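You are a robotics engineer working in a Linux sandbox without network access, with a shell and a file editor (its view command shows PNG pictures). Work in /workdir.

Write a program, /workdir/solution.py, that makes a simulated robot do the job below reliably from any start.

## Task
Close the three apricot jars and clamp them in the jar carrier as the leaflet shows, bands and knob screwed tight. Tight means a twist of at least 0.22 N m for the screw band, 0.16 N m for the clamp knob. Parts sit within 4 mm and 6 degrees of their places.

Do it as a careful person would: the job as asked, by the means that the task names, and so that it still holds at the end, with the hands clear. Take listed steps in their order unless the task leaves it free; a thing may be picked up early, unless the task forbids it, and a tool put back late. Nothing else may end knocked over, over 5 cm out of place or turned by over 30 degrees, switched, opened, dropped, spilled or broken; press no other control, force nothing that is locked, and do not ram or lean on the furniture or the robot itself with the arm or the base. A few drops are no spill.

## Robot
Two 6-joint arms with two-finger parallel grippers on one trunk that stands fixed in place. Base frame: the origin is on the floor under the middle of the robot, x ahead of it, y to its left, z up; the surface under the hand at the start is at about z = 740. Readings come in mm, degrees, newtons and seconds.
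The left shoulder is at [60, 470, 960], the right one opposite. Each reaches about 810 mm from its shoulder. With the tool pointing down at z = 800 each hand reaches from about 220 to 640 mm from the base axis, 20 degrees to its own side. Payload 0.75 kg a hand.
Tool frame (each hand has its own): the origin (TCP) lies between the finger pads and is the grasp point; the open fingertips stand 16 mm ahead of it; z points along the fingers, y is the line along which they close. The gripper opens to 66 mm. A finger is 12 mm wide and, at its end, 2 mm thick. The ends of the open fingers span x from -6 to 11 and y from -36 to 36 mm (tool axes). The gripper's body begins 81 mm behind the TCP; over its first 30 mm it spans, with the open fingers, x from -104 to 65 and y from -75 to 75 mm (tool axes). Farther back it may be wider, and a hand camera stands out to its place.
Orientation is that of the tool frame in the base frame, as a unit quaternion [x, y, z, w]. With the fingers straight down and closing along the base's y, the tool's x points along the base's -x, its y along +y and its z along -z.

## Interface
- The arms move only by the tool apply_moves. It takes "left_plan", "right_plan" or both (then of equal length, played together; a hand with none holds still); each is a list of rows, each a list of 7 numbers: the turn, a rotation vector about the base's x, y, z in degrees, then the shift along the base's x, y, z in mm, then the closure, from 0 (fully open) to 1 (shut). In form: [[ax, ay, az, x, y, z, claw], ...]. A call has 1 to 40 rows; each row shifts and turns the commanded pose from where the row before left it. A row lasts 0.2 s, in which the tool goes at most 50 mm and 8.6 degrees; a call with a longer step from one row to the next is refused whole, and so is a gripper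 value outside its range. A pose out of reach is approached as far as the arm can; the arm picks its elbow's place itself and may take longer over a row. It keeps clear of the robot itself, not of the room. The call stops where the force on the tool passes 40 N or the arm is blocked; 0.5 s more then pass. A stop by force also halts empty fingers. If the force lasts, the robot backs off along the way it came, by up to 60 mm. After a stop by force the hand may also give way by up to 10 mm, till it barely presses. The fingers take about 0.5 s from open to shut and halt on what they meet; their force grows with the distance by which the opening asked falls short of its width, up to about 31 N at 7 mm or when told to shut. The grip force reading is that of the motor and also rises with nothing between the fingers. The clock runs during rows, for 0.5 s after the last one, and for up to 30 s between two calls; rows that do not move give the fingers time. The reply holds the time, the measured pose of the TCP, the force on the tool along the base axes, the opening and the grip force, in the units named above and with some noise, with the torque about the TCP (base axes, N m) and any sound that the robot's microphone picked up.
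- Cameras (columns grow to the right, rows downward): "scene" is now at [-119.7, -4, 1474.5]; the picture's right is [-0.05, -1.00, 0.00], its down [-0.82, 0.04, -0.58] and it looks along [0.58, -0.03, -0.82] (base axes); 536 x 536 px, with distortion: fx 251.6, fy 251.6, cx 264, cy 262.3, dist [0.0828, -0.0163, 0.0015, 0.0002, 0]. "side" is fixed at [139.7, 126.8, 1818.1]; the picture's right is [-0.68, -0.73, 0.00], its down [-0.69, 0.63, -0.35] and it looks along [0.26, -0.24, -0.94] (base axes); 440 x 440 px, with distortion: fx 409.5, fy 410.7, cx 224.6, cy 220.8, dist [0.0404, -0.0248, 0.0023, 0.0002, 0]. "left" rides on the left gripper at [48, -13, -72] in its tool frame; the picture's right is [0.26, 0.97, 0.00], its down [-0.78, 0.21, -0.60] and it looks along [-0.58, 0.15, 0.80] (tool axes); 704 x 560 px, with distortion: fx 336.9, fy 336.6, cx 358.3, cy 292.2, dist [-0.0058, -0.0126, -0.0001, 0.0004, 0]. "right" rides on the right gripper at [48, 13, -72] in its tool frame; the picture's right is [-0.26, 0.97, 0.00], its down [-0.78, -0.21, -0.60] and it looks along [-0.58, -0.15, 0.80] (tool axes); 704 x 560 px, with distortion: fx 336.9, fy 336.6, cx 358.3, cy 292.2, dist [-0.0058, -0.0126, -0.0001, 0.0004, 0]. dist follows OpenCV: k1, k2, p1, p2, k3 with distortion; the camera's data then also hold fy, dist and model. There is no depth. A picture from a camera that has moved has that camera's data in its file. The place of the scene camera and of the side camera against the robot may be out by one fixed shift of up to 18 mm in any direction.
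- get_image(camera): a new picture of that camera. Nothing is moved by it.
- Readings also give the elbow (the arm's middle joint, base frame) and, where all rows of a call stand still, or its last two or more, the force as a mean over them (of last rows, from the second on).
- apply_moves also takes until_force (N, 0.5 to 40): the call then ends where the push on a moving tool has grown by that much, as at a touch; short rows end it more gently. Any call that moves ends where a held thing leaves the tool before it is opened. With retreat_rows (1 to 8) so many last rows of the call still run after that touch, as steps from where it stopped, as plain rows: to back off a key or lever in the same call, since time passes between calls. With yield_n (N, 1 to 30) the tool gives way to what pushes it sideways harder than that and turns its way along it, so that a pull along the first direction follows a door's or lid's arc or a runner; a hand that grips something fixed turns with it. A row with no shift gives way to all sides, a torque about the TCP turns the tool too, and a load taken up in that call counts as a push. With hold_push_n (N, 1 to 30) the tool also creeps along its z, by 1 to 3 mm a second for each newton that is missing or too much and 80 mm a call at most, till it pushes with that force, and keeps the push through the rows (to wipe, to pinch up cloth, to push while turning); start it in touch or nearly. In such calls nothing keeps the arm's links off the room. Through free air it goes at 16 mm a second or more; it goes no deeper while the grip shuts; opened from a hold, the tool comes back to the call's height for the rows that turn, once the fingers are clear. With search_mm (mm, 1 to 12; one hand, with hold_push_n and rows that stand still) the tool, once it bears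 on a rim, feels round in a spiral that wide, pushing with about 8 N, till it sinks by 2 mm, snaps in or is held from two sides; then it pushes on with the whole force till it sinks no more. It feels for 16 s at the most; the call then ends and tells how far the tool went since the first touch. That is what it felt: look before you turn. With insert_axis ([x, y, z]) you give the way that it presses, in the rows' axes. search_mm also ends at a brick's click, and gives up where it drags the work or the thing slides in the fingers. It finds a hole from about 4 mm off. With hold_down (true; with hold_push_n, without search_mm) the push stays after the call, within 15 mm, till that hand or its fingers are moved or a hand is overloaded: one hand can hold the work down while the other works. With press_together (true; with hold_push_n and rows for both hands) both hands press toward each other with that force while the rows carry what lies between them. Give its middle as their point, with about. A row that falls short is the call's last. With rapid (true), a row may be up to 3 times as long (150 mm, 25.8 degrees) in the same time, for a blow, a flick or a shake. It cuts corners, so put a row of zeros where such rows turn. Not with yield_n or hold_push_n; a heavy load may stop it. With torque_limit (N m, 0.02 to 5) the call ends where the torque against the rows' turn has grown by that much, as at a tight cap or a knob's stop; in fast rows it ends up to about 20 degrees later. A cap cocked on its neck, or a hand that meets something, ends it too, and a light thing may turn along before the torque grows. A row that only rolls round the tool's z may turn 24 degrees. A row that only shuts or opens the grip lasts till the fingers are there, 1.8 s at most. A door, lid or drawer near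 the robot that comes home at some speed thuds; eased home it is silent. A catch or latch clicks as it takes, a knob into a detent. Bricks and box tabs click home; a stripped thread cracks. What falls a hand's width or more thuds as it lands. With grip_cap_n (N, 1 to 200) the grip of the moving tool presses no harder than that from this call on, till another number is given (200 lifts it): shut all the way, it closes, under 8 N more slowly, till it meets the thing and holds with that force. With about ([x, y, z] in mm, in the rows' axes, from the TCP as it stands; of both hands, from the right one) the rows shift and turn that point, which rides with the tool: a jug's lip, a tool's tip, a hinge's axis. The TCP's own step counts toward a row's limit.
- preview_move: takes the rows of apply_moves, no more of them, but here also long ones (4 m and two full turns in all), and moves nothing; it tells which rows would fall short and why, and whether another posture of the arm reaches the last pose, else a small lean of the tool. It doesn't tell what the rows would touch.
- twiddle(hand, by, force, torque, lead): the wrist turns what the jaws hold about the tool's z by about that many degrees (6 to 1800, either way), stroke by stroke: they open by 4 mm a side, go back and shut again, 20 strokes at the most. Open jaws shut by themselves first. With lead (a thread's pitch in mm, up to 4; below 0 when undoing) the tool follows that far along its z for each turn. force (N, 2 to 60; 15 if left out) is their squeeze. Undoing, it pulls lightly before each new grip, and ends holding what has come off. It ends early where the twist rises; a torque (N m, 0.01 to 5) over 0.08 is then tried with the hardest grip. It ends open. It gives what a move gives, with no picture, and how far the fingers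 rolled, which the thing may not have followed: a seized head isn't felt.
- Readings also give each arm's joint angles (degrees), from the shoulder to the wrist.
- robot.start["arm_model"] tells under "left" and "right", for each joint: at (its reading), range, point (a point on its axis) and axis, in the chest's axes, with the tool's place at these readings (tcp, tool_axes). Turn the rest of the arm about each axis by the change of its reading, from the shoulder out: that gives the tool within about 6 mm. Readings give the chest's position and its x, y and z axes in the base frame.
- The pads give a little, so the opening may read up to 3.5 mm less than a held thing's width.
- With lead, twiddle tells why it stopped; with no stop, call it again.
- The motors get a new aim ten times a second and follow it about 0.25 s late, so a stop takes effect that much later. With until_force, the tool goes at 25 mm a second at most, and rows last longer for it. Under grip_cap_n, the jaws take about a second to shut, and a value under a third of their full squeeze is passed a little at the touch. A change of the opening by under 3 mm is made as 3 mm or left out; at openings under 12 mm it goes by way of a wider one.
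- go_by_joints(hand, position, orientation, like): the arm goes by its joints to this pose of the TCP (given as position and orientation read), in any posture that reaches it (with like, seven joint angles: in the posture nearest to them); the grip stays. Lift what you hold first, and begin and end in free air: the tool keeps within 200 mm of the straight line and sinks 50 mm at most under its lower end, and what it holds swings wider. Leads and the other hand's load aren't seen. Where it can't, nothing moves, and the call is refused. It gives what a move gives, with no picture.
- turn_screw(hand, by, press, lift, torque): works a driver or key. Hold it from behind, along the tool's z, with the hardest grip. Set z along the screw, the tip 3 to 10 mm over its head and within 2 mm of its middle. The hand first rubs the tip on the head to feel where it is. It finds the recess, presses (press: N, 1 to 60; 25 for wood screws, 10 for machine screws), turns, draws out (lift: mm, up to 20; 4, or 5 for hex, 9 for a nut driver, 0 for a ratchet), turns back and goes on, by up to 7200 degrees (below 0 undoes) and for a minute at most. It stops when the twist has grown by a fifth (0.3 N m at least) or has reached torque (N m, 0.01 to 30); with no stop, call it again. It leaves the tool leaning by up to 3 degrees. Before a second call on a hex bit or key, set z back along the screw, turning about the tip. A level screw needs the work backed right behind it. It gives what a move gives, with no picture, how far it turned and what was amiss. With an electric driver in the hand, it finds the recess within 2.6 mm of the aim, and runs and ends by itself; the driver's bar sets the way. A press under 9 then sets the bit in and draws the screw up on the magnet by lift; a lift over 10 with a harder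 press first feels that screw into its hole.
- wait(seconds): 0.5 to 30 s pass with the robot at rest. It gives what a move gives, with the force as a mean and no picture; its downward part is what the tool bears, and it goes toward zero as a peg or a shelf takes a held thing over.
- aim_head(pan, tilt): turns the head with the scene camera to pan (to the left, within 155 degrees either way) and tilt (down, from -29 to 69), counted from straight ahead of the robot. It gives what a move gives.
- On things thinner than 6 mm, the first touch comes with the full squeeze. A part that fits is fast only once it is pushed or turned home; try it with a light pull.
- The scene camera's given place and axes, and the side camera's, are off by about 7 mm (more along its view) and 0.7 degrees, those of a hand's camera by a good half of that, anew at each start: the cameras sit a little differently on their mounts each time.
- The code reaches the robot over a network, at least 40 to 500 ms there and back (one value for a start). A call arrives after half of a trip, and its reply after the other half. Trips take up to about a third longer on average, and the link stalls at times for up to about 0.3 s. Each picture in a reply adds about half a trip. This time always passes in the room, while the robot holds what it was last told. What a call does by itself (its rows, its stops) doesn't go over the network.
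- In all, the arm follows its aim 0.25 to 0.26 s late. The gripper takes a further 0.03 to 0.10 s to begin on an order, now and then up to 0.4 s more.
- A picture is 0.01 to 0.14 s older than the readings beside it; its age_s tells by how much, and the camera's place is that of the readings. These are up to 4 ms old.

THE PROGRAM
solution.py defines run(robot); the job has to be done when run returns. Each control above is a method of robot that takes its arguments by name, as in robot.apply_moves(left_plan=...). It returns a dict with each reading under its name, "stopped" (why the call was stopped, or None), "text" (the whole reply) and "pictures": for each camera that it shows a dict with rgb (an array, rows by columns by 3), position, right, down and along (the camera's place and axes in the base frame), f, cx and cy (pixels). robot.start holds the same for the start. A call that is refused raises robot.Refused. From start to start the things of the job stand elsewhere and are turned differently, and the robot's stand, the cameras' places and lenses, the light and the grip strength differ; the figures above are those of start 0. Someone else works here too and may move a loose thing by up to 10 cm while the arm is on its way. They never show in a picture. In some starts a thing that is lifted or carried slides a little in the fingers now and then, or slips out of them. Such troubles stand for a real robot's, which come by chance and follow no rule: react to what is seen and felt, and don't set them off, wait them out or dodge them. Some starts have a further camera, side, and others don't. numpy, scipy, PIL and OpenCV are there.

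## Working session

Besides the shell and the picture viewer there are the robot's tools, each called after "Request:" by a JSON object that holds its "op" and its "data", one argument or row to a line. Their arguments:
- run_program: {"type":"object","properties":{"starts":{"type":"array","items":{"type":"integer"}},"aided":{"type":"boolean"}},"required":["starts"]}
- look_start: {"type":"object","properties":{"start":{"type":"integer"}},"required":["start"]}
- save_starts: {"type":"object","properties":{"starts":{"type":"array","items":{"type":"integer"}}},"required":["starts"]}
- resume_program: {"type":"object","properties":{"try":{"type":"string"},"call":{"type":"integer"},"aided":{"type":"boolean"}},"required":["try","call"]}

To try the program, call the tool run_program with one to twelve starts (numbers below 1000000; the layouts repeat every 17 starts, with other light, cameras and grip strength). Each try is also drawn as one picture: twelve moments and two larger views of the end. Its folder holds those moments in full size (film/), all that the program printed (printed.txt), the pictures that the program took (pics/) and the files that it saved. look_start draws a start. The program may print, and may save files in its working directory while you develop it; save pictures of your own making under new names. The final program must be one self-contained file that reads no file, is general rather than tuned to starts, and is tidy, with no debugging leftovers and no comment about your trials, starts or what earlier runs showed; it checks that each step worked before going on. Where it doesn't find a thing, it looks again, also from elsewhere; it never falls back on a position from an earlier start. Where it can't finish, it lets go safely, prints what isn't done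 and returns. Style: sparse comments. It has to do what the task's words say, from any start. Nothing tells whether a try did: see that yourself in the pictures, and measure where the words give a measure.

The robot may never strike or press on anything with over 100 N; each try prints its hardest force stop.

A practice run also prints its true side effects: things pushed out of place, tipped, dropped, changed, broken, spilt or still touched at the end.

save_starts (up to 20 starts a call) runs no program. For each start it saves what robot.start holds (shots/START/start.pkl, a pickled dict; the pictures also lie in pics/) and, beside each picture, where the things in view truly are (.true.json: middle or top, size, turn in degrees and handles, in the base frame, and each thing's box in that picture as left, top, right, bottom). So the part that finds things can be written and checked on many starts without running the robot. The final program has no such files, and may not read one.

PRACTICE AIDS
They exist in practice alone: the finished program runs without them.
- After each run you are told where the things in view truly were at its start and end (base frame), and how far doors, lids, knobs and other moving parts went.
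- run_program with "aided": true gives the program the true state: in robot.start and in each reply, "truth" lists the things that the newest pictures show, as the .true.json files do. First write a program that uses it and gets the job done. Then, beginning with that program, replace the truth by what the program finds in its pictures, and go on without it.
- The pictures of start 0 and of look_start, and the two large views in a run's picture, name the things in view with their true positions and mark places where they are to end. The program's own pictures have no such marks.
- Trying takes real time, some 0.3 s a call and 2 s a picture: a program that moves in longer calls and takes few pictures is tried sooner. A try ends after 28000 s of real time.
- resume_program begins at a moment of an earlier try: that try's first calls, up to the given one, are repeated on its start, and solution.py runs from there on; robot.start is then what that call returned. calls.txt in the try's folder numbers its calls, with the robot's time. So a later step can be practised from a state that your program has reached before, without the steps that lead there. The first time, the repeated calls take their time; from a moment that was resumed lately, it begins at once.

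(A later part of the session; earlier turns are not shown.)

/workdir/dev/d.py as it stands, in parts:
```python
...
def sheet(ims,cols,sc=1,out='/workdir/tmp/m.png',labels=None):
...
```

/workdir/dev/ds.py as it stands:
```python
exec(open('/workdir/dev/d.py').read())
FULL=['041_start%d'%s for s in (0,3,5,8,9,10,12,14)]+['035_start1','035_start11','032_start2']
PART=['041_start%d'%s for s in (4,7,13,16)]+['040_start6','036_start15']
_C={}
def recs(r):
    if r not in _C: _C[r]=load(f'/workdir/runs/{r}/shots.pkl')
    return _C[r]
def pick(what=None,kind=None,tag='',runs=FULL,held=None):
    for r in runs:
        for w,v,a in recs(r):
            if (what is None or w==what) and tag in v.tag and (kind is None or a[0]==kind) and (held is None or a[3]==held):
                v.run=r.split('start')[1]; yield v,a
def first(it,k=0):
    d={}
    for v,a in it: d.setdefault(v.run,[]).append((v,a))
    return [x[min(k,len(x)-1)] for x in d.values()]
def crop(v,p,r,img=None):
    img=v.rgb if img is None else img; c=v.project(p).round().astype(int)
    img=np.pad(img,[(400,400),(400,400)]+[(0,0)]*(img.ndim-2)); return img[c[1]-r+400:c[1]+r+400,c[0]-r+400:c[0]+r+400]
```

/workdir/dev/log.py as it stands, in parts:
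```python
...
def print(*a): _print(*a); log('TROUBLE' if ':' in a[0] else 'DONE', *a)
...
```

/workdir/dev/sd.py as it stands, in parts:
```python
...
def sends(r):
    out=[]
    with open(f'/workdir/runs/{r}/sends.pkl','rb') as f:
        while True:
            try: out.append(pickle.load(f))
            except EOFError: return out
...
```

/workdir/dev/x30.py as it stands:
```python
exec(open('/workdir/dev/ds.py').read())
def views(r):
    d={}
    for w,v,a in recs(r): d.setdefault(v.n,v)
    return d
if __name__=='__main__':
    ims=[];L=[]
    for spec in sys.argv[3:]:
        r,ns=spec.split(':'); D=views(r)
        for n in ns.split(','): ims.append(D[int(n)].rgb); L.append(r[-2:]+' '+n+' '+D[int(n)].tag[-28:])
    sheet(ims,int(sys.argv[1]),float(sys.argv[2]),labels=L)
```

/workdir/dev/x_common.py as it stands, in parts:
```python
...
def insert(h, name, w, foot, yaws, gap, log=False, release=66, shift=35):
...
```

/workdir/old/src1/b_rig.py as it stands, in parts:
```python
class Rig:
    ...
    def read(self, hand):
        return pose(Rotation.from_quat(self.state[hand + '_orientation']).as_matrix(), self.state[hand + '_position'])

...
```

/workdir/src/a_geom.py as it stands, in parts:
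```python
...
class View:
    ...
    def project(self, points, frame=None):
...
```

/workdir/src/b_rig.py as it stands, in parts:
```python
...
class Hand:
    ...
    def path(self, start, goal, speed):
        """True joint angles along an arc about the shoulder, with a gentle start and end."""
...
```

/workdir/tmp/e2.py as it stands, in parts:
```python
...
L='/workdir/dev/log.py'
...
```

Request:
{"op": "run_program", "data": {
  "starts": [88,82,92,93,94,95,96,97,98,99,100,101]
}}

```text
start 88: the program ran to its end; ended at 1976 s after 1046 calls; force stops 0; side effects: none; picture: runs/060_start88/film.png
truly, at the start (base frame, mm): jar carrier middle [569.0, -83.0, 806.0], turned -79.0 degrees; apricot jar middle [475.0, 392.0, 785.0], turned -178.0 degrees; sealing lid middle [412.0, -369.0, 746.0], turned -148.0 degrees; apricot jar middle [459.0, 229.0, 785.0], turned -84.0 degrees; sealing lid middle [311.0, -141.0, 746.0], turned 60.0 degrees; apricot jar middle [295.0, -38.0, 785.0], turned -41.0 degrees; sealing lid middle [569.0, -285.0, 746.0], turned 6.0 degrees; clamp star middle [610.0, 176.0, 748.0], turned -87.0 degrees; screw band middle [683.0, -356.0, 750.0], turned 54.0 degrees; screw band middle [398.0, -6.0, 750.0], turned 162.0 degrees; screw band middle [595.0, -430.0, 750.0], turned -95.0 degrees; clamp knob middle [560.0, -224.0, 754.0], turned 177.0 degrees
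truly, at the end (base frame, mm): jar carrier middle [302.0, -2.0, 806.0], turned -89.0 degrees; apricot jar middle [354.0, -2.0, 793.0], turned -170.0 degrees; sealing lid middle [355.0, -2.0, 838.0], turned -166.0 degrees; apricot jar middle [276.0, -48.0, 793.0], turned -178.0 degrees; sealing lid middle [276.0, 43.0, 838.0], turned 112.0 degrees; apricot jar middle [275.0, 43.0, 793.0], turned 16.0 degrees; sealing lid middle [276.0, -48.0, 838.0], turned 41.0 degrees; clamp star middle [318.0, -1.0, 856.0], turned -89.0 degrees; screw band middle [276.0, -48.0, 838.0], turned -30.0 degrees; screw band middle [354.0, -2.0, 838.0], turned -29.0 degrees; screw band middle [275.0, 43.0, 838.0], turned -110.0 degrees; clamp knob middle [302.0, -2.0, 879.0], turned 100.0 degrees
The jars are closed and clamped.

start 82: the program ran to its end; ended at 2203 s after 1249 calls; force stops 0; side effects: none; picture: runs/060_start82/film.png
truly, at the start (base frame, mm): jar carrier middle [559.0, -11.0, 806.0], turned -103.0 degrees; apricot jar middle [391.0, -85.0, 785.0], turned -47.0 degrees; sealing lid middle [499.0, -173.0, 746.0], turned 112.0 degrees; apricot jar middle [589.0, 389.0, 785.0], turned -162.0 degrees; sealing lid middle [544.0, -261.0, 746.0], turned -89.0 degrees; apricot jar middle [320.0, 151.0, 785.0], turned 135.0 degrees; sealing lid middle [544.0, -496.0, 746.0], turned 141.0 degrees; clamp star middle [529.0, 229.0, 748.0], turned -107.0 degrees; screw band middle [692.0, -323.0, 750.0], turned -67.0 degrees; screw band middle [394.0, -326.0, 750.0], turned -10.0 degrees; screw band middle [673.0, -201.0, 750.0], turned 99.0 degrees; clamp knob middle [575.0, -200.0, 754.0], turned 83.0 degrees
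truly, at the end (base frame, mm): jar carrier middle [305.0, 0.0, 806.0], turned -90.0 degrees; apricot jar middle [278.0, 45.0, 793.0], turned 22.0 degrees; sealing lid middle [357.0, -1.0, 838.0], turned 51.0 degrees; apricot jar middle [278.0, -44.0, 793.0], turned 35.0 degrees; sealing lid middle [279.0, -44.0, 838.0], turned -104.0 degrees; apricot jar middle [356.0, 0.0, 793.0], turned -177.0 degrees; sealing lid middle [279.0, 45.0, 838.0], turned -97.0 degrees; clamp star middle [320.0, 0.0, 856.0], turned -90.0 degrees; screw band middle [278.0, 45.0, 838.0], turned -92.0 degrees; screw band middle [356.0, 0.0, 838.0], turned -165.0 degrees; screw band middle [278.0, -44.0, 838.0], turned -44.0 degrees; clamp knob middle [305.0, 0.0, 879.0], turned 96.0 degrees
setting up the carrier: the fingers missed the lid
setting on band 1: the right hand does not get to its place
The jars are closed and clamped.

start 92: the program ran to its end; ended at 1920 s after 1129 calls; force stops 0; side effects: none; picture: runs/060_start92/film.png
truly, at the start (base frame, mm): jar carrier middle [373.0, 73.0, 806.0], turned -170.0 degrees; apricot jar middle [584.0, -99.0, 785.0], turned 145.0 degrees; sealing lid middle [364.0, -316.0, 746.0], turned -46.0 degrees; apricot jar middle [520.0, 427.0, 785.0], turned -141.0 degrees; sealing lid middle [505.0, -258.0, 746.0], turned 54.0 degrees; apricot jar middle [401.0, 225.0, 785.0], turned 77.0 degrees; sealing lid middle [523.0, -477.0, 746.0], turned -85.0 degrees; clamp star middle [650.0, 139.0, 748.0], turned -177.0 degrees; screw band middle [389.0, -96.0, 750.0], turned 171.0 degrees; screw band middle [636.0, -243.0, 750.0], turned 153.0 degrees; screw band middle [529.0, -386.0, 750.0], turned 160.0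 degrees; clamp knob middle [315.0, -166.0, 754.0], turned 117.0 degrees
truly, at the end (base frame, mm): jar carrier middle [309.0, 3.0, 806.0], turned 150.0 degrees; apricot jar middle [282.0, -42.0, 793.0], turned 163.0 degrees; sealing lid middle [360.0, 3.0, 838.0], turned -75.0 degrees; apricot jar middle [283.0, 48.0, 793.0], turned 166.0 degrees; sealing lid middle [281.0, -42.0, 838.0], turned 80.0 degrees; apricot jar middle [360.0, 3.0, 793.0], turned 113.0 degrees; sealing lid middle [284.0, 48.0, 838.0], turned 39.0 degrees; clamp star middle [300.0, -10.0, 856.0], turned 150.0 degrees; screw band middle [283.0, 48.0, 838.0], turned 115.0 degrees; screw band middle [282.0, -42.0, 838.0], turned 58.0 degrees; screw band middle [360.0, 3.0, 838.0], turned 21.0 degrees; clamp knob middle [309.0, 3.0, 879.0], turned 134.0 degrees
setting on lid 2: the right hand does not get to its place
The jars are closed and clamped.

start 93: the program ran to its end; ended at 1861 s after 1003 calls; force stops 0; side effects: none; picture: runs/060_start93/film.png
truly, at the start (base frame, mm): jar carrier middle [593.0, 33.0, 806.0], turned -142.0 degrees; apricot jar middle [314.0, 398.0, 785.0], turned -154.0 degrees; sealing lid middle [428.0, -4.0, 746.0], turned 1.0 degrees; apricot jar middle [489.0, 201.0, 785.0], turned -90.0 degrees; sealing lid middle [414.0, 86.0, 746.0], turned 103.0 degrees; apricot jar middle [422.0, 407.0, 785.0], turned 135.0 degrees; sealing lid middle [400.0, -127.0, 746.0], turned 38.0 degrees; clamp star middle [641.0, 268.0, 748.0], turned -180.0 degrees; screw band middle [611.0, -371.0, 750.0], turned 139.0 degrees; screw band middle [503.0, -281.0, 750.0], turned 162.0 degrees; screw band middle [587.0, -274.0, 750.0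], turned -175.0 degrees; clamp knob middle [415.0, -269.0, 754.0], turned -139.0 degrees
truly, at the end (base frame, mm): jar carrier middle [304.0, -1.0, 806.0], turned 149.0 degrees; apricot jar middle [356.0, -1.0, 793.0], turned -145.0 degrees; sealing lid middle [357.0, -2.0, 838.0], turned -54.0 degrees; apricot jar middle [277.0, -45.0, 793.0], turned 179.0 degrees; sealing lid middle [279.0, 46.0, 838.0], turned 90.0 degrees; apricot jar middle [279.0, 45.0, 793.0], turned 83.0 degrees; sealing lid middle [277.0, -44.0, 838.0], turned 51.0 degrees; clamp star middle [295.0, -15.0, 856.0], turned 150.0 degrees; screw band middle [279.0, 45.0, 838.0], turned 118.0 degrees; screw band middle [356.0, -1.0, 838.0], turned 10.0 degrees; screw band middle [277.0, -45.0, 838.0], turned 93.0 degrees; clamp knob middle [304.0, -1.0, 879.0], turned -105.0 degrees
The jars are closed and clamped.

start 94: the program ran to its end; ended at 2220 s after 1312 calls; force stops 0; side effects: none; picture: runs/060_start94/film.png
truly, at the start (base frame, mm): jar carrier middle [411.0, -68.0, 806.0], turned -27.0 degrees; apricot jar middle [353.0, 124.0, 785.0], turned -165.0 degrees; sealing lid middle [350.0, -298.0, 746.0], turned 171.0 degrees; apricot jar middle [479.0, 254.0, 785.0], turned -126.0 degrees; sealing lid middle [607.0, -121.0, 746.0], turned -73.0 degrees; apricot jar middle [636.0, 367.0, 785.0], turned -74.0 degrees; sealing lid middle [693.0, -230.0, 746.0], turned -155.0 degrees; clamp star middle [662.0, 127.0, 748.0], turned 89.0 degrees; screw band middle [623.0, -334.0, 750.0], turned -109.0 degrees; screw band middle [515.0, -360.0, 750.0], turned -29.0 degrees; screw band middle [626.0, -455.0, 750.0], turned 89.0 degrees; clamp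 knob middle [506.0, -228.0, 754.0], turned -112.0 degrees
truly, at the end (base frame, mm): jar carrier middle [300.0, 2.0, 806.0], turned 30.0 degrees; apricot jar middle [274.0, 47.0, 793.0], turned -162.0 degrees; sealing lid middle [352.0, 2.0, 838.0], turned 137.0 degrees; apricot jar middle [352.0, 1.0, 793.0], turned -172.0 degrees; sealing lid middle [275.0, 47.0, 838.0], turned 9.0 degrees; apricot jar middle [274.0, -42.0, 793.0], turned 161.0 degrees; sealing lid middle [275.0, -42.0, 838.0], turned -129.0 degrees; clamp star middle [292.0, 17.0, 856.0], turned 29.0 degrees; screw band middle [274.0, -42.0, 838.0], turned 156.0 degrees; screw band middle [352.0, 1.0, 838.0], turned -172.0 degrees; screw band middle [274.0, 47.0, 838.0], turned 74.0 degrees; clamp knob middle [300.0, 2.0, 879.0], turned -70.0 degrees
setting up the carrier: the right arm was stopped in row 11 (right hand): the held thing left the tool
setting up the carrier: the jar is not where it was
setting on jar 1: the left arm was stopped in row 10 (left hand): the held thing left the tool
setting on jar 2: the left arm was stopped in row 7 (left hand): the held thing left the tool
The jars are closed and clamped.

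start 95: the program ran to its end; ended at 1828 s after 1046 calls; force stops 0; side effects: none; picture: runs/060_start95/film.png
truly, at the start (base frame, mm): jar carrier middle [477.0, -185.0, 806.0], turned 27.0 degrees; apricot jar middle [433.0, 23.0, 785.0], turned 83.0 degrees; sealing lid middle [284.0, -346.0, 746.0], turned -36.0 degrees; apricot jar middle [493.0, 243.0, 785.0], turned 31.0 degrees; sealing lid middle [605.0, -565.0, 746.0], turned -82.0 degrees; apricot jar middle [398.0, 130.0, 785.0], turned 137.0 degrees; sealing lid middle [701.0, -181.0, 746.0], turned 22.0 degrees; clamp star middle [569.0, 77.0, 748.0], turned -89.0 degrees; screw band middle [559.0, -421.0, 750.0], turned -8.0 degrees; screw band middle [296.0, -480.0, 750.0], turned -124.0 degrees; screw band middle [679.0, -380.0, 750.0], turned 179.0 degrees; clamp knob middle [726.0, -284.0, 754.0], turned 99.0 degrees
truly, at the end (base frame, mm): jar carrier middle [303.0, -3.0, 806.0], turned 30.0 degrees; apricot jar middle [355.0, -3.0, 793.0], turned 125.0 degrees; sealing lid middle [355.0, -3.0, 838.0], turned -74.0 degrees; apricot jar middle [278.0, -48.0, 793.0], turned -65.0 degrees; sealing lid middle [277.0, 42.0, 838.0], turned 41.0 degrees; apricot jar middle [276.0, 42.0, 793.0], turned 121.0 degrees; sealing lid middle [278.0, -49.0, 838.0], turned 53.0 degrees; clamp star middle [318.0, -2.0, 856.0], turned -88.0 degrees; screw band middle [276.0, 42.0, 838.0], turned -26.0 degrees; screw band middle [355.0, -3.0, 838.0], turned 98.0 degrees; screw band middle [278.0, -48.0, 838.0], turned 98.0 degrees; clamp knob middle [303.0, -3.0, 879.0], turned 153.0 degrees
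setting up the carrier: the wells of the carrier were not seen
The jars are closed and clamped.

start 96: the program ran to its end; ended at 1891 s after 1040 calls; force stops 0; side effects: none; picture: runs/060_start96/film.png
truly, at the start (base frame, mm): jar carrier middle [370.0, -37.0, 806.0], turned -1.0 degrees; apricot jar middle [310.0, 117.0, 785.0], turned -105.0 degrees; sealing lid middle [572.0, -172.0, 746.0], turned 144.0 degrees; apricot jar middle [451.0, 306.0, 785.0], turned 177.0 degrees; sealing lid middle [454.0, -594.0, 746.0], turned -112.0 degrees; apricot jar middle [656.0, -72.0, 785.0], turned 136.0 degrees; sealing lid middle [651.0, -184.0, 746.0], turned 66.0 degrees; clamp star middle [579.0, 113.0, 748.0], turned -152.0 degrees; screw band middle [497.0, -261.0, 750.0], turned 29.0 degrees; screw band middle [599.0, -347.0, 750.0], turned -89.0 degrees; screw band middle [670.0, -268.0, 750.0], turned -15.0 degrees; clamp knob middle [486.0, -493.0, 754.0], turned -31.0 degrees
truly, at the end (base frame, mm): jar carrier middle [300.0, -6.0, 806.0], turned 29.0 degrees; apricot jar middle [352.0, -8.0, 793.0], turned -61.0 degrees; sealing lid middle [274.0, 39.0, 838.0], turned -157.0 degrees; apricot jar middle [275.0, 40.0, 793.0], turned 110.0 degrees; sealing lid middle [353.0, -7.0, 838.0], turned -105.0 degrees; apricot jar middle [274.0, -50.0, 793.0], turned 152.0 degrees; sealing lid middle [274.0, -49.0, 838.0], turned 109.0 degrees; clamp star middle [293.0, -20.0, 856.0], turned 150.0 degrees; screw band middle [352.0, -8.0, 838.0], turned -134.0 degrees; screw band middle [275.0, 40.0, 838.0], turned -141.0 degrees; screw band middle [274.0, -50.0, 838.0], turned -111.0 degrees; clamp knob middle [300.0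, -6.0, 879.0], turned 53.0 degrees
The jars are closed and clamped.

start 97: the program ran to its end; ended at 1889 s after 1011 calls; force stops 0; side effects: none; picture: runs/060_start97/film.png
truly, at the start (base frame, mm): jar carrier middle [454.0, -11.0, 806.0], turned -87.0 degrees; apricot jar middle [409.0, 164.0, 785.0], turned 122.0 degrees; sealing lid middle [425.0, -349.0, 746.0], turned 48.0 degrees; apricot jar middle [399.0, 316.0, 785.0], turned -79.0 degrees; sealing lid middle [512.0, -163.0, 746.0], turned 47.0 degrees; apricot jar middle [469.0, 400.0, 785.0], turned 171.0 degrees; sealing lid middle [364.0, -169.0, 746.0], turned -64.0 degrees; clamp star middle [581.0, 237.0, 748.0], turned 103.0 degrees; screw band middle [671.0, -348.0, 750.0], turned -25.0 degrees; screw band middle [469.0, -248.0, 750.0], turned -111.0 degrees; screw band middle [582.0, -321.0, 750.0], turned 153.0 degrees; clamp knob middle [587.0, -238.0, 754.0], turned -166.0 degrees
truly, at the end (base frame, mm): jar carrier middle [306.0, 2.0, 806.0], turned -89.0 degrees; apricot jar middle [357.0, 2.0, 793.0], turned 126.0 degrees; sealing lid middle [358.0, 2.0, 838.0], turned -13.0 degrees; apricot jar middle [279.0, 46.0, 793.0], turned -123.0 degrees; sealing lid middle [281.0, -43.0, 838.0], turned 44.0 degrees; apricot jar middle [281.0, -42.0, 793.0], turned 33.0 degrees; sealing lid middle [278.0, 46.0, 838.0], turned 2.0 degrees; clamp star middle [298.0, 15.0, 856.0], turned 31.0 degrees; screw band middle [281.0, -42.0, 838.0], turned -137.0 degrees; screw band middle [357.0, 2.0, 838.0], turned 47.0 degrees; screw band middle [279.0, 46.0, 838.0], turned 126.0 degrees; clamp knob middle [306.0, 2.0, 879.0], turned -121.0 degrees
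The jars are closed and clamped.

start 98: the program ran to its end; ended at 1908 s after 961 calls; force stops 0; side effects: none; picture: runs/060_start98/film.png
truly, at the start (base frame, mm): jar carrier middle [574.0, 80.0, 806.0], turned -78.0 degrees; apricot jar middle [375.0, 134.0, 785.0], turned 30.0 degrees; sealing lid middle [426.0, 236.0, 746.0], turned -154.0 degrees; apricot jar middle [260.0, 304.0, 785.0], turned -6.0 degrees; sealing lid middle [652.0, -87.0, 746.0], turned -68.0 degrees; apricot jar middle [535.0, 578.0, 785.0], turned -50.0 degrees; sealing lid middle [690.0, -174.0, 746.0], turned 169.0 degrees; clamp star middle [647.0, 342.0, 748.0], turned -5.0 degrees; screw band middle [314.0, -294.0, 750.0], turned 20.0 degrees; screw band middle [546.0, -218.0, 750.0], turned -178.0 degrees; screw band middle [407.0, -92.0, 750.0], turned 99.0 degrees; clamp knob middle [536.0, -354.0, 754.0], turned -89.0 degrees
truly, at the end (base frame, mm): jar carrier middle [303.0, 4.0, 806.0], turned -91.0 degrees; apricot jar middle [276.0, 49.0, 793.0], turned 14.0 degrees; sealing lid middle [356.0, 3.0, 838.0], turned -132.0 degrees; apricot jar middle [355.0, 2.0, 793.0], turned 24.0 degrees; sealing lid middle [278.0, -41.0, 838.0], turned -47.0 degrees; apricot jar middle [277.0, -41.0, 793.0], turned 168.0 degrees; sealing lid middle [276.0, 49.0, 838.0], turned -98.0 degrees; clamp star middle [318.0, 4.0, 856.0], turned -91.0 degrees; screw band middle [355.0, 2.0, 838.0], turned -153.0 degrees; screw band middle [277.0, -41.0, 838.0], turned 71.0 degrees; screw band middle [276.0, 49.0, 838.0], turned 101.0 degrees; clamp knob middle [303.0, 4.0, 879.0], turned -47.0 degrees
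The jars are closed and clamped.

start 99: the program ran to its end; ended at 2017 s after 1071 calls; force stops 0; side effects: none; picture: runs/060_start99/film.png
truly, at the start (base frame, mm): jar carrier middle [559.0, -11.0, 806.0], turned -103.0 degrees; apricot jar middle [391.0, -85.0, 785.0], turned -47.0 degrees; sealing lid middle [499.0, -173.0, 746.0], turned 112.0 degrees; apricot jar middle [589.0, 389.0, 785.0], turned -162.0 degrees; sealing lid middle [544.0, -261.0, 746.0], turned -89.0 degrees; apricot jar middle [320.0, 151.0, 785.0], turned 135.0 degrees; sealing lid middle [544.0, -496.0, 746.0], turned 141.0 degrees; clamp star middle [529.0, 229.0, 748.0], turned -107.0 degrees; screw band middle [692.0, -323.0, 750.0], turned -67.0 degrees; screw band middle [394.0, -326.0, 750.0], turned -10.0 degrees; screw band middle [673.0, -201.0, 750.0], turned 99.0 degrees; clamp knob middle [575.0, -200.0, 754.0], turned 83.0 degrees
truly, at the end (base frame, mm): jar carrier middle [306.0, -1.0, 806.0], turned -91.0 degrees; apricot jar middle [279.0, 44.0, 793.0], turned 21.0 degrees; sealing lid middle [358.0, -2.0, 838.0], turned 69.0 degrees; apricot jar middle [279.0, -45.0, 793.0], turned 77.0 degrees; sealing lid middle [280.0, -45.0, 838.0], turned -64.0 degrees; apricot jar middle [357.0, -3.0, 793.0], turned 175.0 degrees; sealing lid middle [279.0, 43.0, 838.0], turned -101.0 degrees; clamp star middle [322.0, -1.0, 856.0], turned -91.0 degrees; screw band middle [279.0, 44.0, 838.0], turned -91.0 degrees; screw band middle [357.0, -3.0, 838.0], turned -172.0 degrees; screw band middle [279.0, -45.0, 838.0], turned -1.0 degrees; clamp knob middle [306.0, -1.0, 879.0], turned 78.0 degrees
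setting on the star: the left arm was stopped in row 10 (left hand): the held thing left the tool
The jars are closed and clamped.

start 100: the program ran to its end; ended at 1929 s after 1128 calls; force stops 0; side effects: none; picture: runs/060_start100/film.png
truly, at the start (base frame, mm): jar carrier middle [523.0, 38.0, 806.0], turned -96.0 degrees; apricot jar middle [356.0, 238.0, 785.0], turned -41.0 degrees; sealing lid middle [585.0, -249.0, 746.0], turned 97.0 degrees; apricot jar middle [403.0, 387.0, 785.0], turned -146.0 degrees; sealing lid middle [345.0, 34.0, 746.0], turned 98.0 degrees; apricot jar middle [392.0, 502.0, 785.0], turned 45.0 degrees; sealing lid middle [584.0, -349.0, 746.0], turned -75.0 degrees; clamp star middle [560.0, 291.0, 748.0], turned -88.0 degrees; screw band middle [598.0, -149.0, 750.0], turned 10.0 degrees; screw band middle [425.0, -180.0, 750.0], turned 156.0 degrees; screw band middle [368.0, -346.0, 750.0], turned -63.0 degrees; clamp knob middle [675.0, -104.0, 754.0], turned 118.0 degrees
truly, at the end (base frame, mm): jar carrier middle [302.0, -4.0, 806.0], turned -92.0 degrees; apricot jar middle [276.0, -48.0, 793.0], turned -128.0 degrees; sealing lid middle [276.0, -49.0, 838.0], turned 128.0 degrees; apricot jar middle [277.0, 41.0, 793.0], turned 162.0 degrees; sealing lid middle [354.0, -6.0, 838.0], turned 148.0 degrees; apricot jar middle [353.0, -6.0, 793.0], turned 39.0 degrees; sealing lid middle [278.0, 42.0, 838.0], turned 28.0 degrees; clamp star middle [417.0, 23.0, 780.0], turned -70.0 degrees; screw band middle [276.0, -48.0, 838.0], turned -83.0 degrees; screw band middle [277.0, 41.0, 838.0], turned 107.0 degrees; screw band middle [353.0, -6.0, 838.0], turned 146.0 degrees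; clamp knob middle [675.0, -104.0, 754.0], turned 118.0 degrees
setting on jar 1: the carrier is not where it was
setting on the star: the left arm was stopped in row 14 (left hand): the held thing left the tool
setting on the star: no star was found
setting on the star: no star was found
setting on the star: no star was found
setting on the star: no star was found
setting on the star: no star was found
Not done: setting on the star, setting on the knob, tightening the knob

start 101: the program ran to its end; ended at 1845 s after 1066 calls; force stops 0; side effects: none; picture: runs/060_start101/film.png
truly, at the start (base frame, mm): jar carrier middle [392.0, 42.0, 806.0], turned 31.0 degrees; apricot jar middle [648.0, 174.0, 785.0], turned 48.0 degrees; sealing lid middle [647.0, -217.0, 746.0], turned 65.0 degrees; apricot jar middle [470.0, 274.0, 785.0], turned 1.0 degrees; sealing lid middle [647.0, -336.0, 746.0], turned -169.0 degrees; apricot jar middle [265.0, 211.0, 785.0], turned 169.0 degrees; sealing lid middle [346.0, -147.0, 746.0], turned 161.0 degrees; clamp star middle [563.0, 442.0, 748.0], turned 31.0 degrees; screw band middle [324.0, -276.0, 750.0], turned -166.0 degrees; screw band middle [414.0, -274.0, 750.0], turned -62.0 degrees; screw band middle [602.0, -103.0, 750.0], turned 162.0 degrees; clamp knob middle [550.0, 21.0, 754.0], turned -1.0 degrees
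truly, at the end (base frame, mm): jar carrier middle [297.0, 0.0, 806.0], turned 30.0 degrees; apricot jar middle [271.0, -44.0, 793.0], turned -48.0 degrees; sealing lid middle [271.0, -44.0, 838.0], turned 101.0 degrees; apricot jar middle [271.0, 44.0, 793.0], turned -36.0 degrees; sealing lid middle [271.0, 45.0, 838.0], turned -66.0 degrees; apricot jar middle [348.0, 0.0, 793.0], turned -145.0 degrees; sealing lid middle [347.0, 1.0, 838.0], turned 108.0 degrees; clamp star middle [289.0, 14.0, 856.0], turned 30.0 degrees; screw band middle [348.0, 0.0, 838.0], turned 26.0 degrees; screw band middle [271.0, 44.0, 838.0], turned -100.0 degrees; screw band middle [271.0, -44.0, 838.0], turned 59.0 degrees; clamp knob middle [297.0, 0.0, 879.0], turned -173.0 degrees
The jars are closed and clamped.
```

```bash
cd /workdir; awk '/setting on the star/{f=1} f' runs/060_start100/out.txt | head -16 | cut -c1-220; grep -B6 -A3 "TROUBLE setting on jar 1" runs/060_start100/out.txt | cut -c1-200; grep -B5 "TROUBLE" runs/060_start82/out.txt runs/060_start92/out.txt runs/060_start95/out.txt -h | cut -c1-200; for r in runs/060_*; do echo -n "${r#runs/060_start} "; awk '/ pull /{printf "%s/%d ", substr($4,2), $5} /c fit\/find_in_carrier/{if(p){sub(/.*inspect/,""); printf " => %s", $0; p=0}} / pull /{p=1}' $r/out.txt; echo; done | cut -c1-330; ls runs/060_start100/film
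```

```text
1587 #187 setting on the star call 926
1592 #188 c <lambda>/fit/inspect [ 0.2 -0.4 -0.1 -0.  -0.1  0. ] 88
1600 #190 m star fit/pick/grab [ 0.4  0.1 -3.7 -0.   0.  -0. ] [ 92.4 100. ]
1626 #190 unsettled l seize [-2.7  1.5 -1.9 -0.1 -0.1  0.1] sag [ 0.1  0.4  0.3  0.1 -0.3  0.1]
1630 #191 m star pick [ 0.4 -0.9 -2.6 -0.1 -0.5 -3.6] [ 98. 100.]
1635 #191 force 12 travel/move/_send4/_send2 stopped in row 14 (left hand): the held thing left the tool; the commanded pose is now the
1635 #191 TROUBLE setting on the star: the left arm was stopped in row 14 (left hand): the held thing left the tool
1684 #205 found [303.9  -1. ] -1 [[85.8 59.5 44.9]]
1684 #205 stock k(677,-98)
1684 #205 setting on the star call 989
1684 #205 TROUBLE setting on the star: no star was found
1742 #219 found [304.8  -2.2] -1 [[78.1 77.5 77.4]]
1742 #219 stock k(673,-94)
1742 #219 setting on the star call 1023
1742 #219 TROUBLE setting on the star: no star was found
1800 #233 found [304.7  -1.9] -1 [[83.1 50.6 49.5]]
281 #63 cal [14, 12] [306.7  -3.4] 99.7
281 #63 stock l(590,-241) l(508,471) k(676,-97) l(590,-342) b(600,-142) j(354,239) j(401,392) b(429,-175) s(542,295) j(388,506)
298 #65 c station_carrier/turn_carrier/grab [ 0.1 -0.3 -0.  -0.1 -0.3 -0.1] 88
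323 #66 c <lambda>/station_carrier/inspect [ 1.4 -0.8 -0.2 -0.1 -0.2 -0.3] 83
323 #66 setting on jar 1 call 198
331 #67 NONE carrier <lambda>/fit/inspect 0.0383054236786869
331 #67 TROUBLE setting on jar 1: the carrier is not where it was
378 #81 found [260.9 -61.9] -12 [[83.1 82.7 35.4]]
378 #81 stock b(430,-175) l(508,471) l(590,-243) s(542,296) k(675,-96) b(601,-143) j(357,240) j(400,392) j(387,506) l(590,-342) b(373,-342)
378 #81 setting on jar 1 call 236
110 #30 m jar shift/pick/grab [ 0.1 -0.9 -0.4  0.  -0.   0. ] [74.2 84.8]
120 #31 m jar pick [ 0.7 -1.   0.3 -0.6 -0.6  0. ] [ 92.1 100. ]
122 #32 m jar clear/shift/put_aside [-0.   0.1 -0.   0.   0.  -0. ] [ 86.6 100. ]
126 #33 m jar put_aside/touch_down [ 0.  -0.1  0.  -0.  -0.  -0. ] [ 82.3 100. ]
147 #35 m lid shift/pick/grab [ 0.1 -0.5 -0.4 -0.   0.   0. ] [ 89.8 100. ]
160 #35 TROUBLE setting up the carrier: the fingers missed the lid
--
899 #158 m band fit/pick/grab [-0.1 -0.1  2.1 -0.  -0.  -0. ] [100.   0.]
910 #159 m band pick [ 0.1 -0.6  0.1 -0.1  0.1  0. ] [100. 100.]
914 #160 c fit/put_on/offer [-0.2 -0.  -1.6 -0.3 -0.2 -0. ] 88
916 #161 m band offer [ 0.1 -0.  -0.1 -0.1 -0.1  0. ] [100. 100.]
918 #162 m band offer [-0.1  0.   0.1  0.1  0.3  0. ] [100. 100.]
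939 #162 TROUBLE setting on band 1: the right hand does not get to its place
--
625 #110 m lid fit/pick/grab [ 0.1  0.5 -0.4 -0.   0.   0. ] [ 94.9 100. ]
633 #111 m lid pick [ 0.   0.3  0.2 -0.3  0.2  0. ] [100. 100.]
639 #112 c fit/put_on/offer [ 0.1 -0.1 -0.3 -0.   0.2  0. ] 85
640 #113 m lid offer [-0.1 -0.1  0.1  1.1  0.2 -0. ] [ 98. 100.]
642 #114 m lid offer [ 0.   0.1 -0.  -0.9 -0.4  0. ] [ 98.1 100. ]
660 #114 TROUBLE setting on lid 2: the right hand does not get to its place
--
49 #14 found [ 493.  -206.5] -6 [[62.6 61.7 39.1]]
73 #21 TROUBLE setting up the carrier: the wells of the carrier were not seen
100 
101 94.4/-5 94.5/-10  =>  [ 0.2 -0.2 -0.4 -0.1 -0.1  0. ] 83
82 94.2/-10  =>  [-0.3 -0.  -1.8  0.  -0.2  0.1] 89
88 95.5/-13  =>  [-1.2 -0.6 -0.5  0.  -0.1  0.8] 86
92 94.3/-4 94.4/-13  =>  [ 0.3  0.2 -0.4  0.1 -0.1  0.2] 90
93 95.1/-10  =>  [ 0.1 -0.3  0.6  0.1 -0.1 -0.3] 81
94 94.1/-11  =>  [-0.  -0.1 -0.2  0.1 -0.1 -0.2] 89
95 96.8/-10  =>  [-0.4 -0.6 -0.5 -0.1 -0.2  0.1] 84
96 95.5/-14  =>  [-0.9 -2.4  0.3 -0.1 -0.2  0.2] 84
97 95.8/-11  =>  [ 0.2 -0.2  0.2  0.  -0.1  0.1] 82
98 93.6/-3 93.6/-9 93.7/-17  =>  [-0.1  0.1 -0.   0.1 -0.   0.2] 85
99 93.5/-15  =>  [ 0.2  0.2 -0.8 -0.  -0.2 -0. ] 88
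00_0s.png
01_46s.png
02_92s.png
03_168s.png
04_268s.png
05_433s.png
06_697s.png
07_860s.png
08_1061s.png
09_1309s.png
10_1609s.png
11_1929s.png
```

View /workdir/runs/060_start100/film.png

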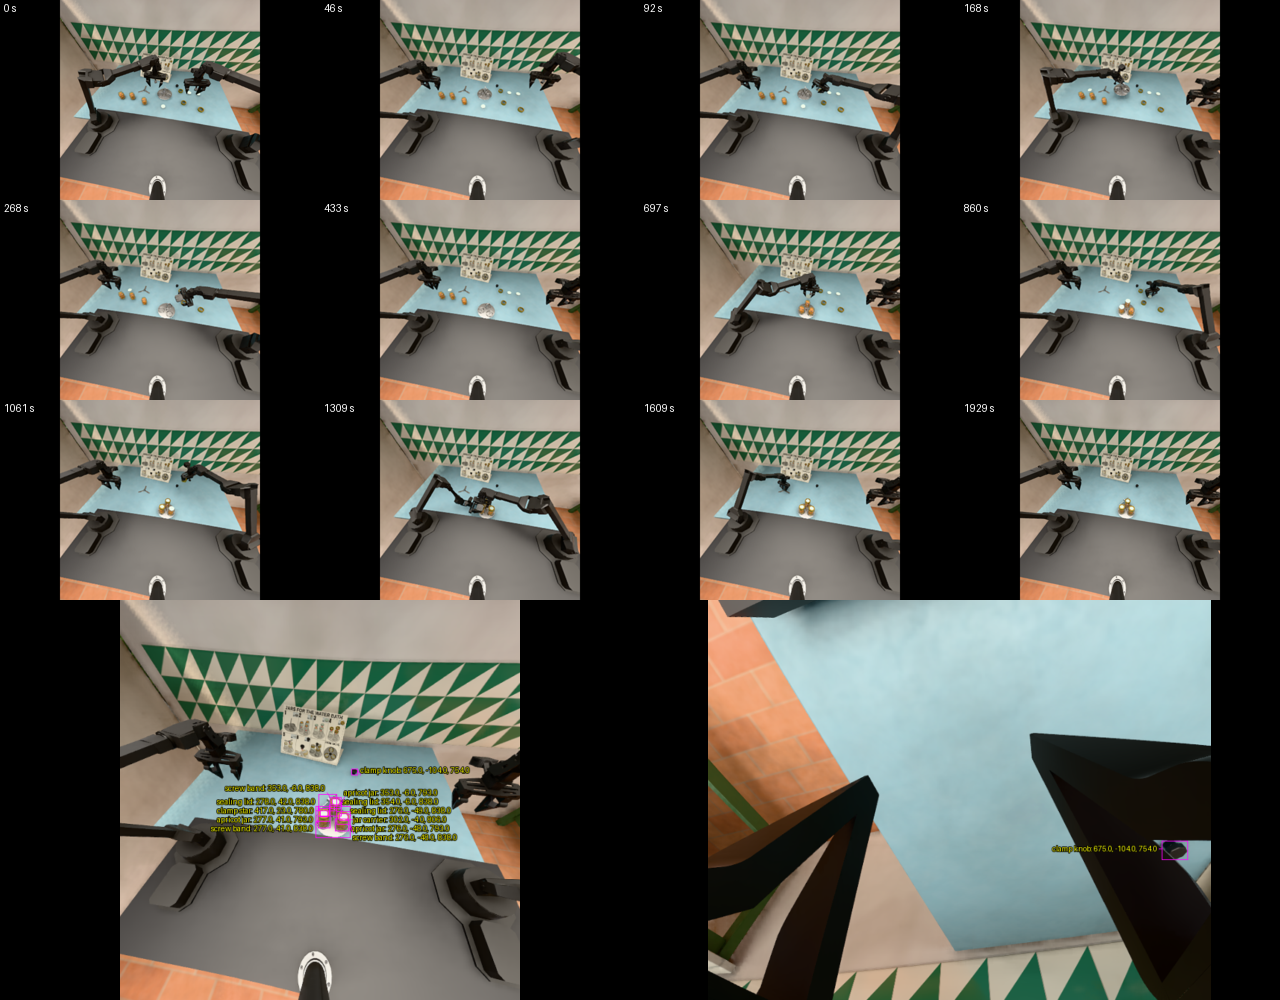

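```bash
cd /workdir; ls -d runs/0{48,49,50,51,53,55,56,60}_* | wc -l; grep "left the tool\|not held as\|askew" runs/0{48,49,50,51,53,55,56,60}_*/printed.txt | sed 's#runs/##; s#/printed.txt:# #; s/the \(left\|right\) arm was stopped in//; s/(.* hand): the held thing left the tool//' | cut -c1-90 | awk '{printf "%-70s", $0; if(NR%2==0) print ""}'; echo; for r in runs/05[56]_* runs/060_*; do python - $r <<'E'
import sys; sys.path.insert(0,'dev')
from sd import *
r=sys.argv[1][5:]; S=sends(r)
for i,d in enumerate(S):
    if d['stopped'] and 'left the tool' in d['stopped']:
        j=i
        while S[j-1]['load']==d['load'] and S[j-1]['side']==d['side']: j-=1
        print(r,d['load'],'/'.join(d['names'][-3:]),'at',d['p'].round(),'from',S[j]['p'].round(),'after %.1f s'%(d['t1']-S[j]['t0']),'rows',len(d['cs']),d['stopped'][11:17])
E
done
```

```text
96
048_start2 prepare:  row 8                                            049_start34 setting on lid 2:  row 7                                  
049_start39 setting up the carrier:  row 2                            050_start45 setting on the star:  row 12                              
050_start49 setting up the carrier:  row 10                           050_start49 setting on lid 3:  row 5                                  
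051_start2201 setting up the carrier:  row 16                         053_start64 setting on the star:  row 6                               
053_start64 setting on the star:  row 9                               053_start65 setting on jar 1:  row 12                                 
053_start65 setting on jar 1:  row 12                                 053_start65 setting on jar 1:  row 12                                 
053_start65 setting on jar 1:  row 12                                 053_start65 setting on jar 1:  row 12                                 
053_start67 setting on the star:  row 5                               055_start78 setting on jar 3:  row 8                                  
056_start81 setting on the star:  row 6                               056_start81 setting on the star:  row 6                               
056_start83 setting on jar 2:  row 7                                  056_start87 setting on jar 3:  row 5                                  
056_start90 setting on jar 3:  row 6                                  060_start100 setting on the star:  row 14                             
060_start94 setting up the carrier:  row 11                           060_start94 setting on jar 1:  row 10                                 
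060_start94 setting on jar 2:  row 7                                  060_start99 setting on the star:  row 10                              

055_start78 jar pick/rise/move at [ 494.  245.  927.] from [ 494.  245.  927.] after 2.8 s rows 10 row 8 
056_start81 star pick/rise/move at [ 650.  317.  834.] from [ 650.  317.  834.] after 2.1 s rows 11 row 6 
056_start81 star pick/rise/move at [ 646.  319.  838.] from [ 646.  319.  838.] after 2.3 s rows 11 row 6 
056_start83 jar pick/rise/move at [ 400.  392.  905.] from [ 400.  392.  905.] after 2.5 s rows 10 row 7 
056_start87 jar pick/rise/move at [ 561.  250.  867.] from [ 561.  250.  867.] after 2.1 s rows 10 row 5 
056_start90 jar pick/rise/move at [ 489.  284.  880.] from [ 489.  284.  880.] after 2.2 s rows 10 row 6 
060_start100 star offer/travel/move at [ 350.   24.  937.] from [ 547.  296.  923.] after 7.8 s rows 17 row 14
060_start94 carrier travel/rise/move at [410. -74. 966.] from [410. -75. 863.] after 4.1 s rows 12 row 11
060_start94 jar pick/rise/move at [ 485.  249.  951.] from [ 485.  249.  951.] after 2.9 s rows 10 row 10
060_start94 jar pick/rise/move at [ 408.   91.  897.] from [ 408.   91.  897.] after 2.4 s rows 10 row 7 
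060_start99 star pick/rise/move at [ 518.  233.  920.] from [ 518.  233.  920.] after 3.2 s rows 11 row 10
```

```bash
cd /workdir; cat > tmp/t.py <<'E'
exec(open('/workdir/dev/x30.py').read().split("if __name__")[0])
D=views('060_start100'); ims=[];L=[]
for n in range(192,206):
    v=D[n]; p=np.array([400,20,770.]); q=v.project(p)
    if 0<q[0]<704 and 0<q[1]<560: ims.append(crop(v,p,110)); L.append(n)
sheet(ims,4,1.8,labels=L)
E
python tmp/t.py
```

```text
(no output)
```

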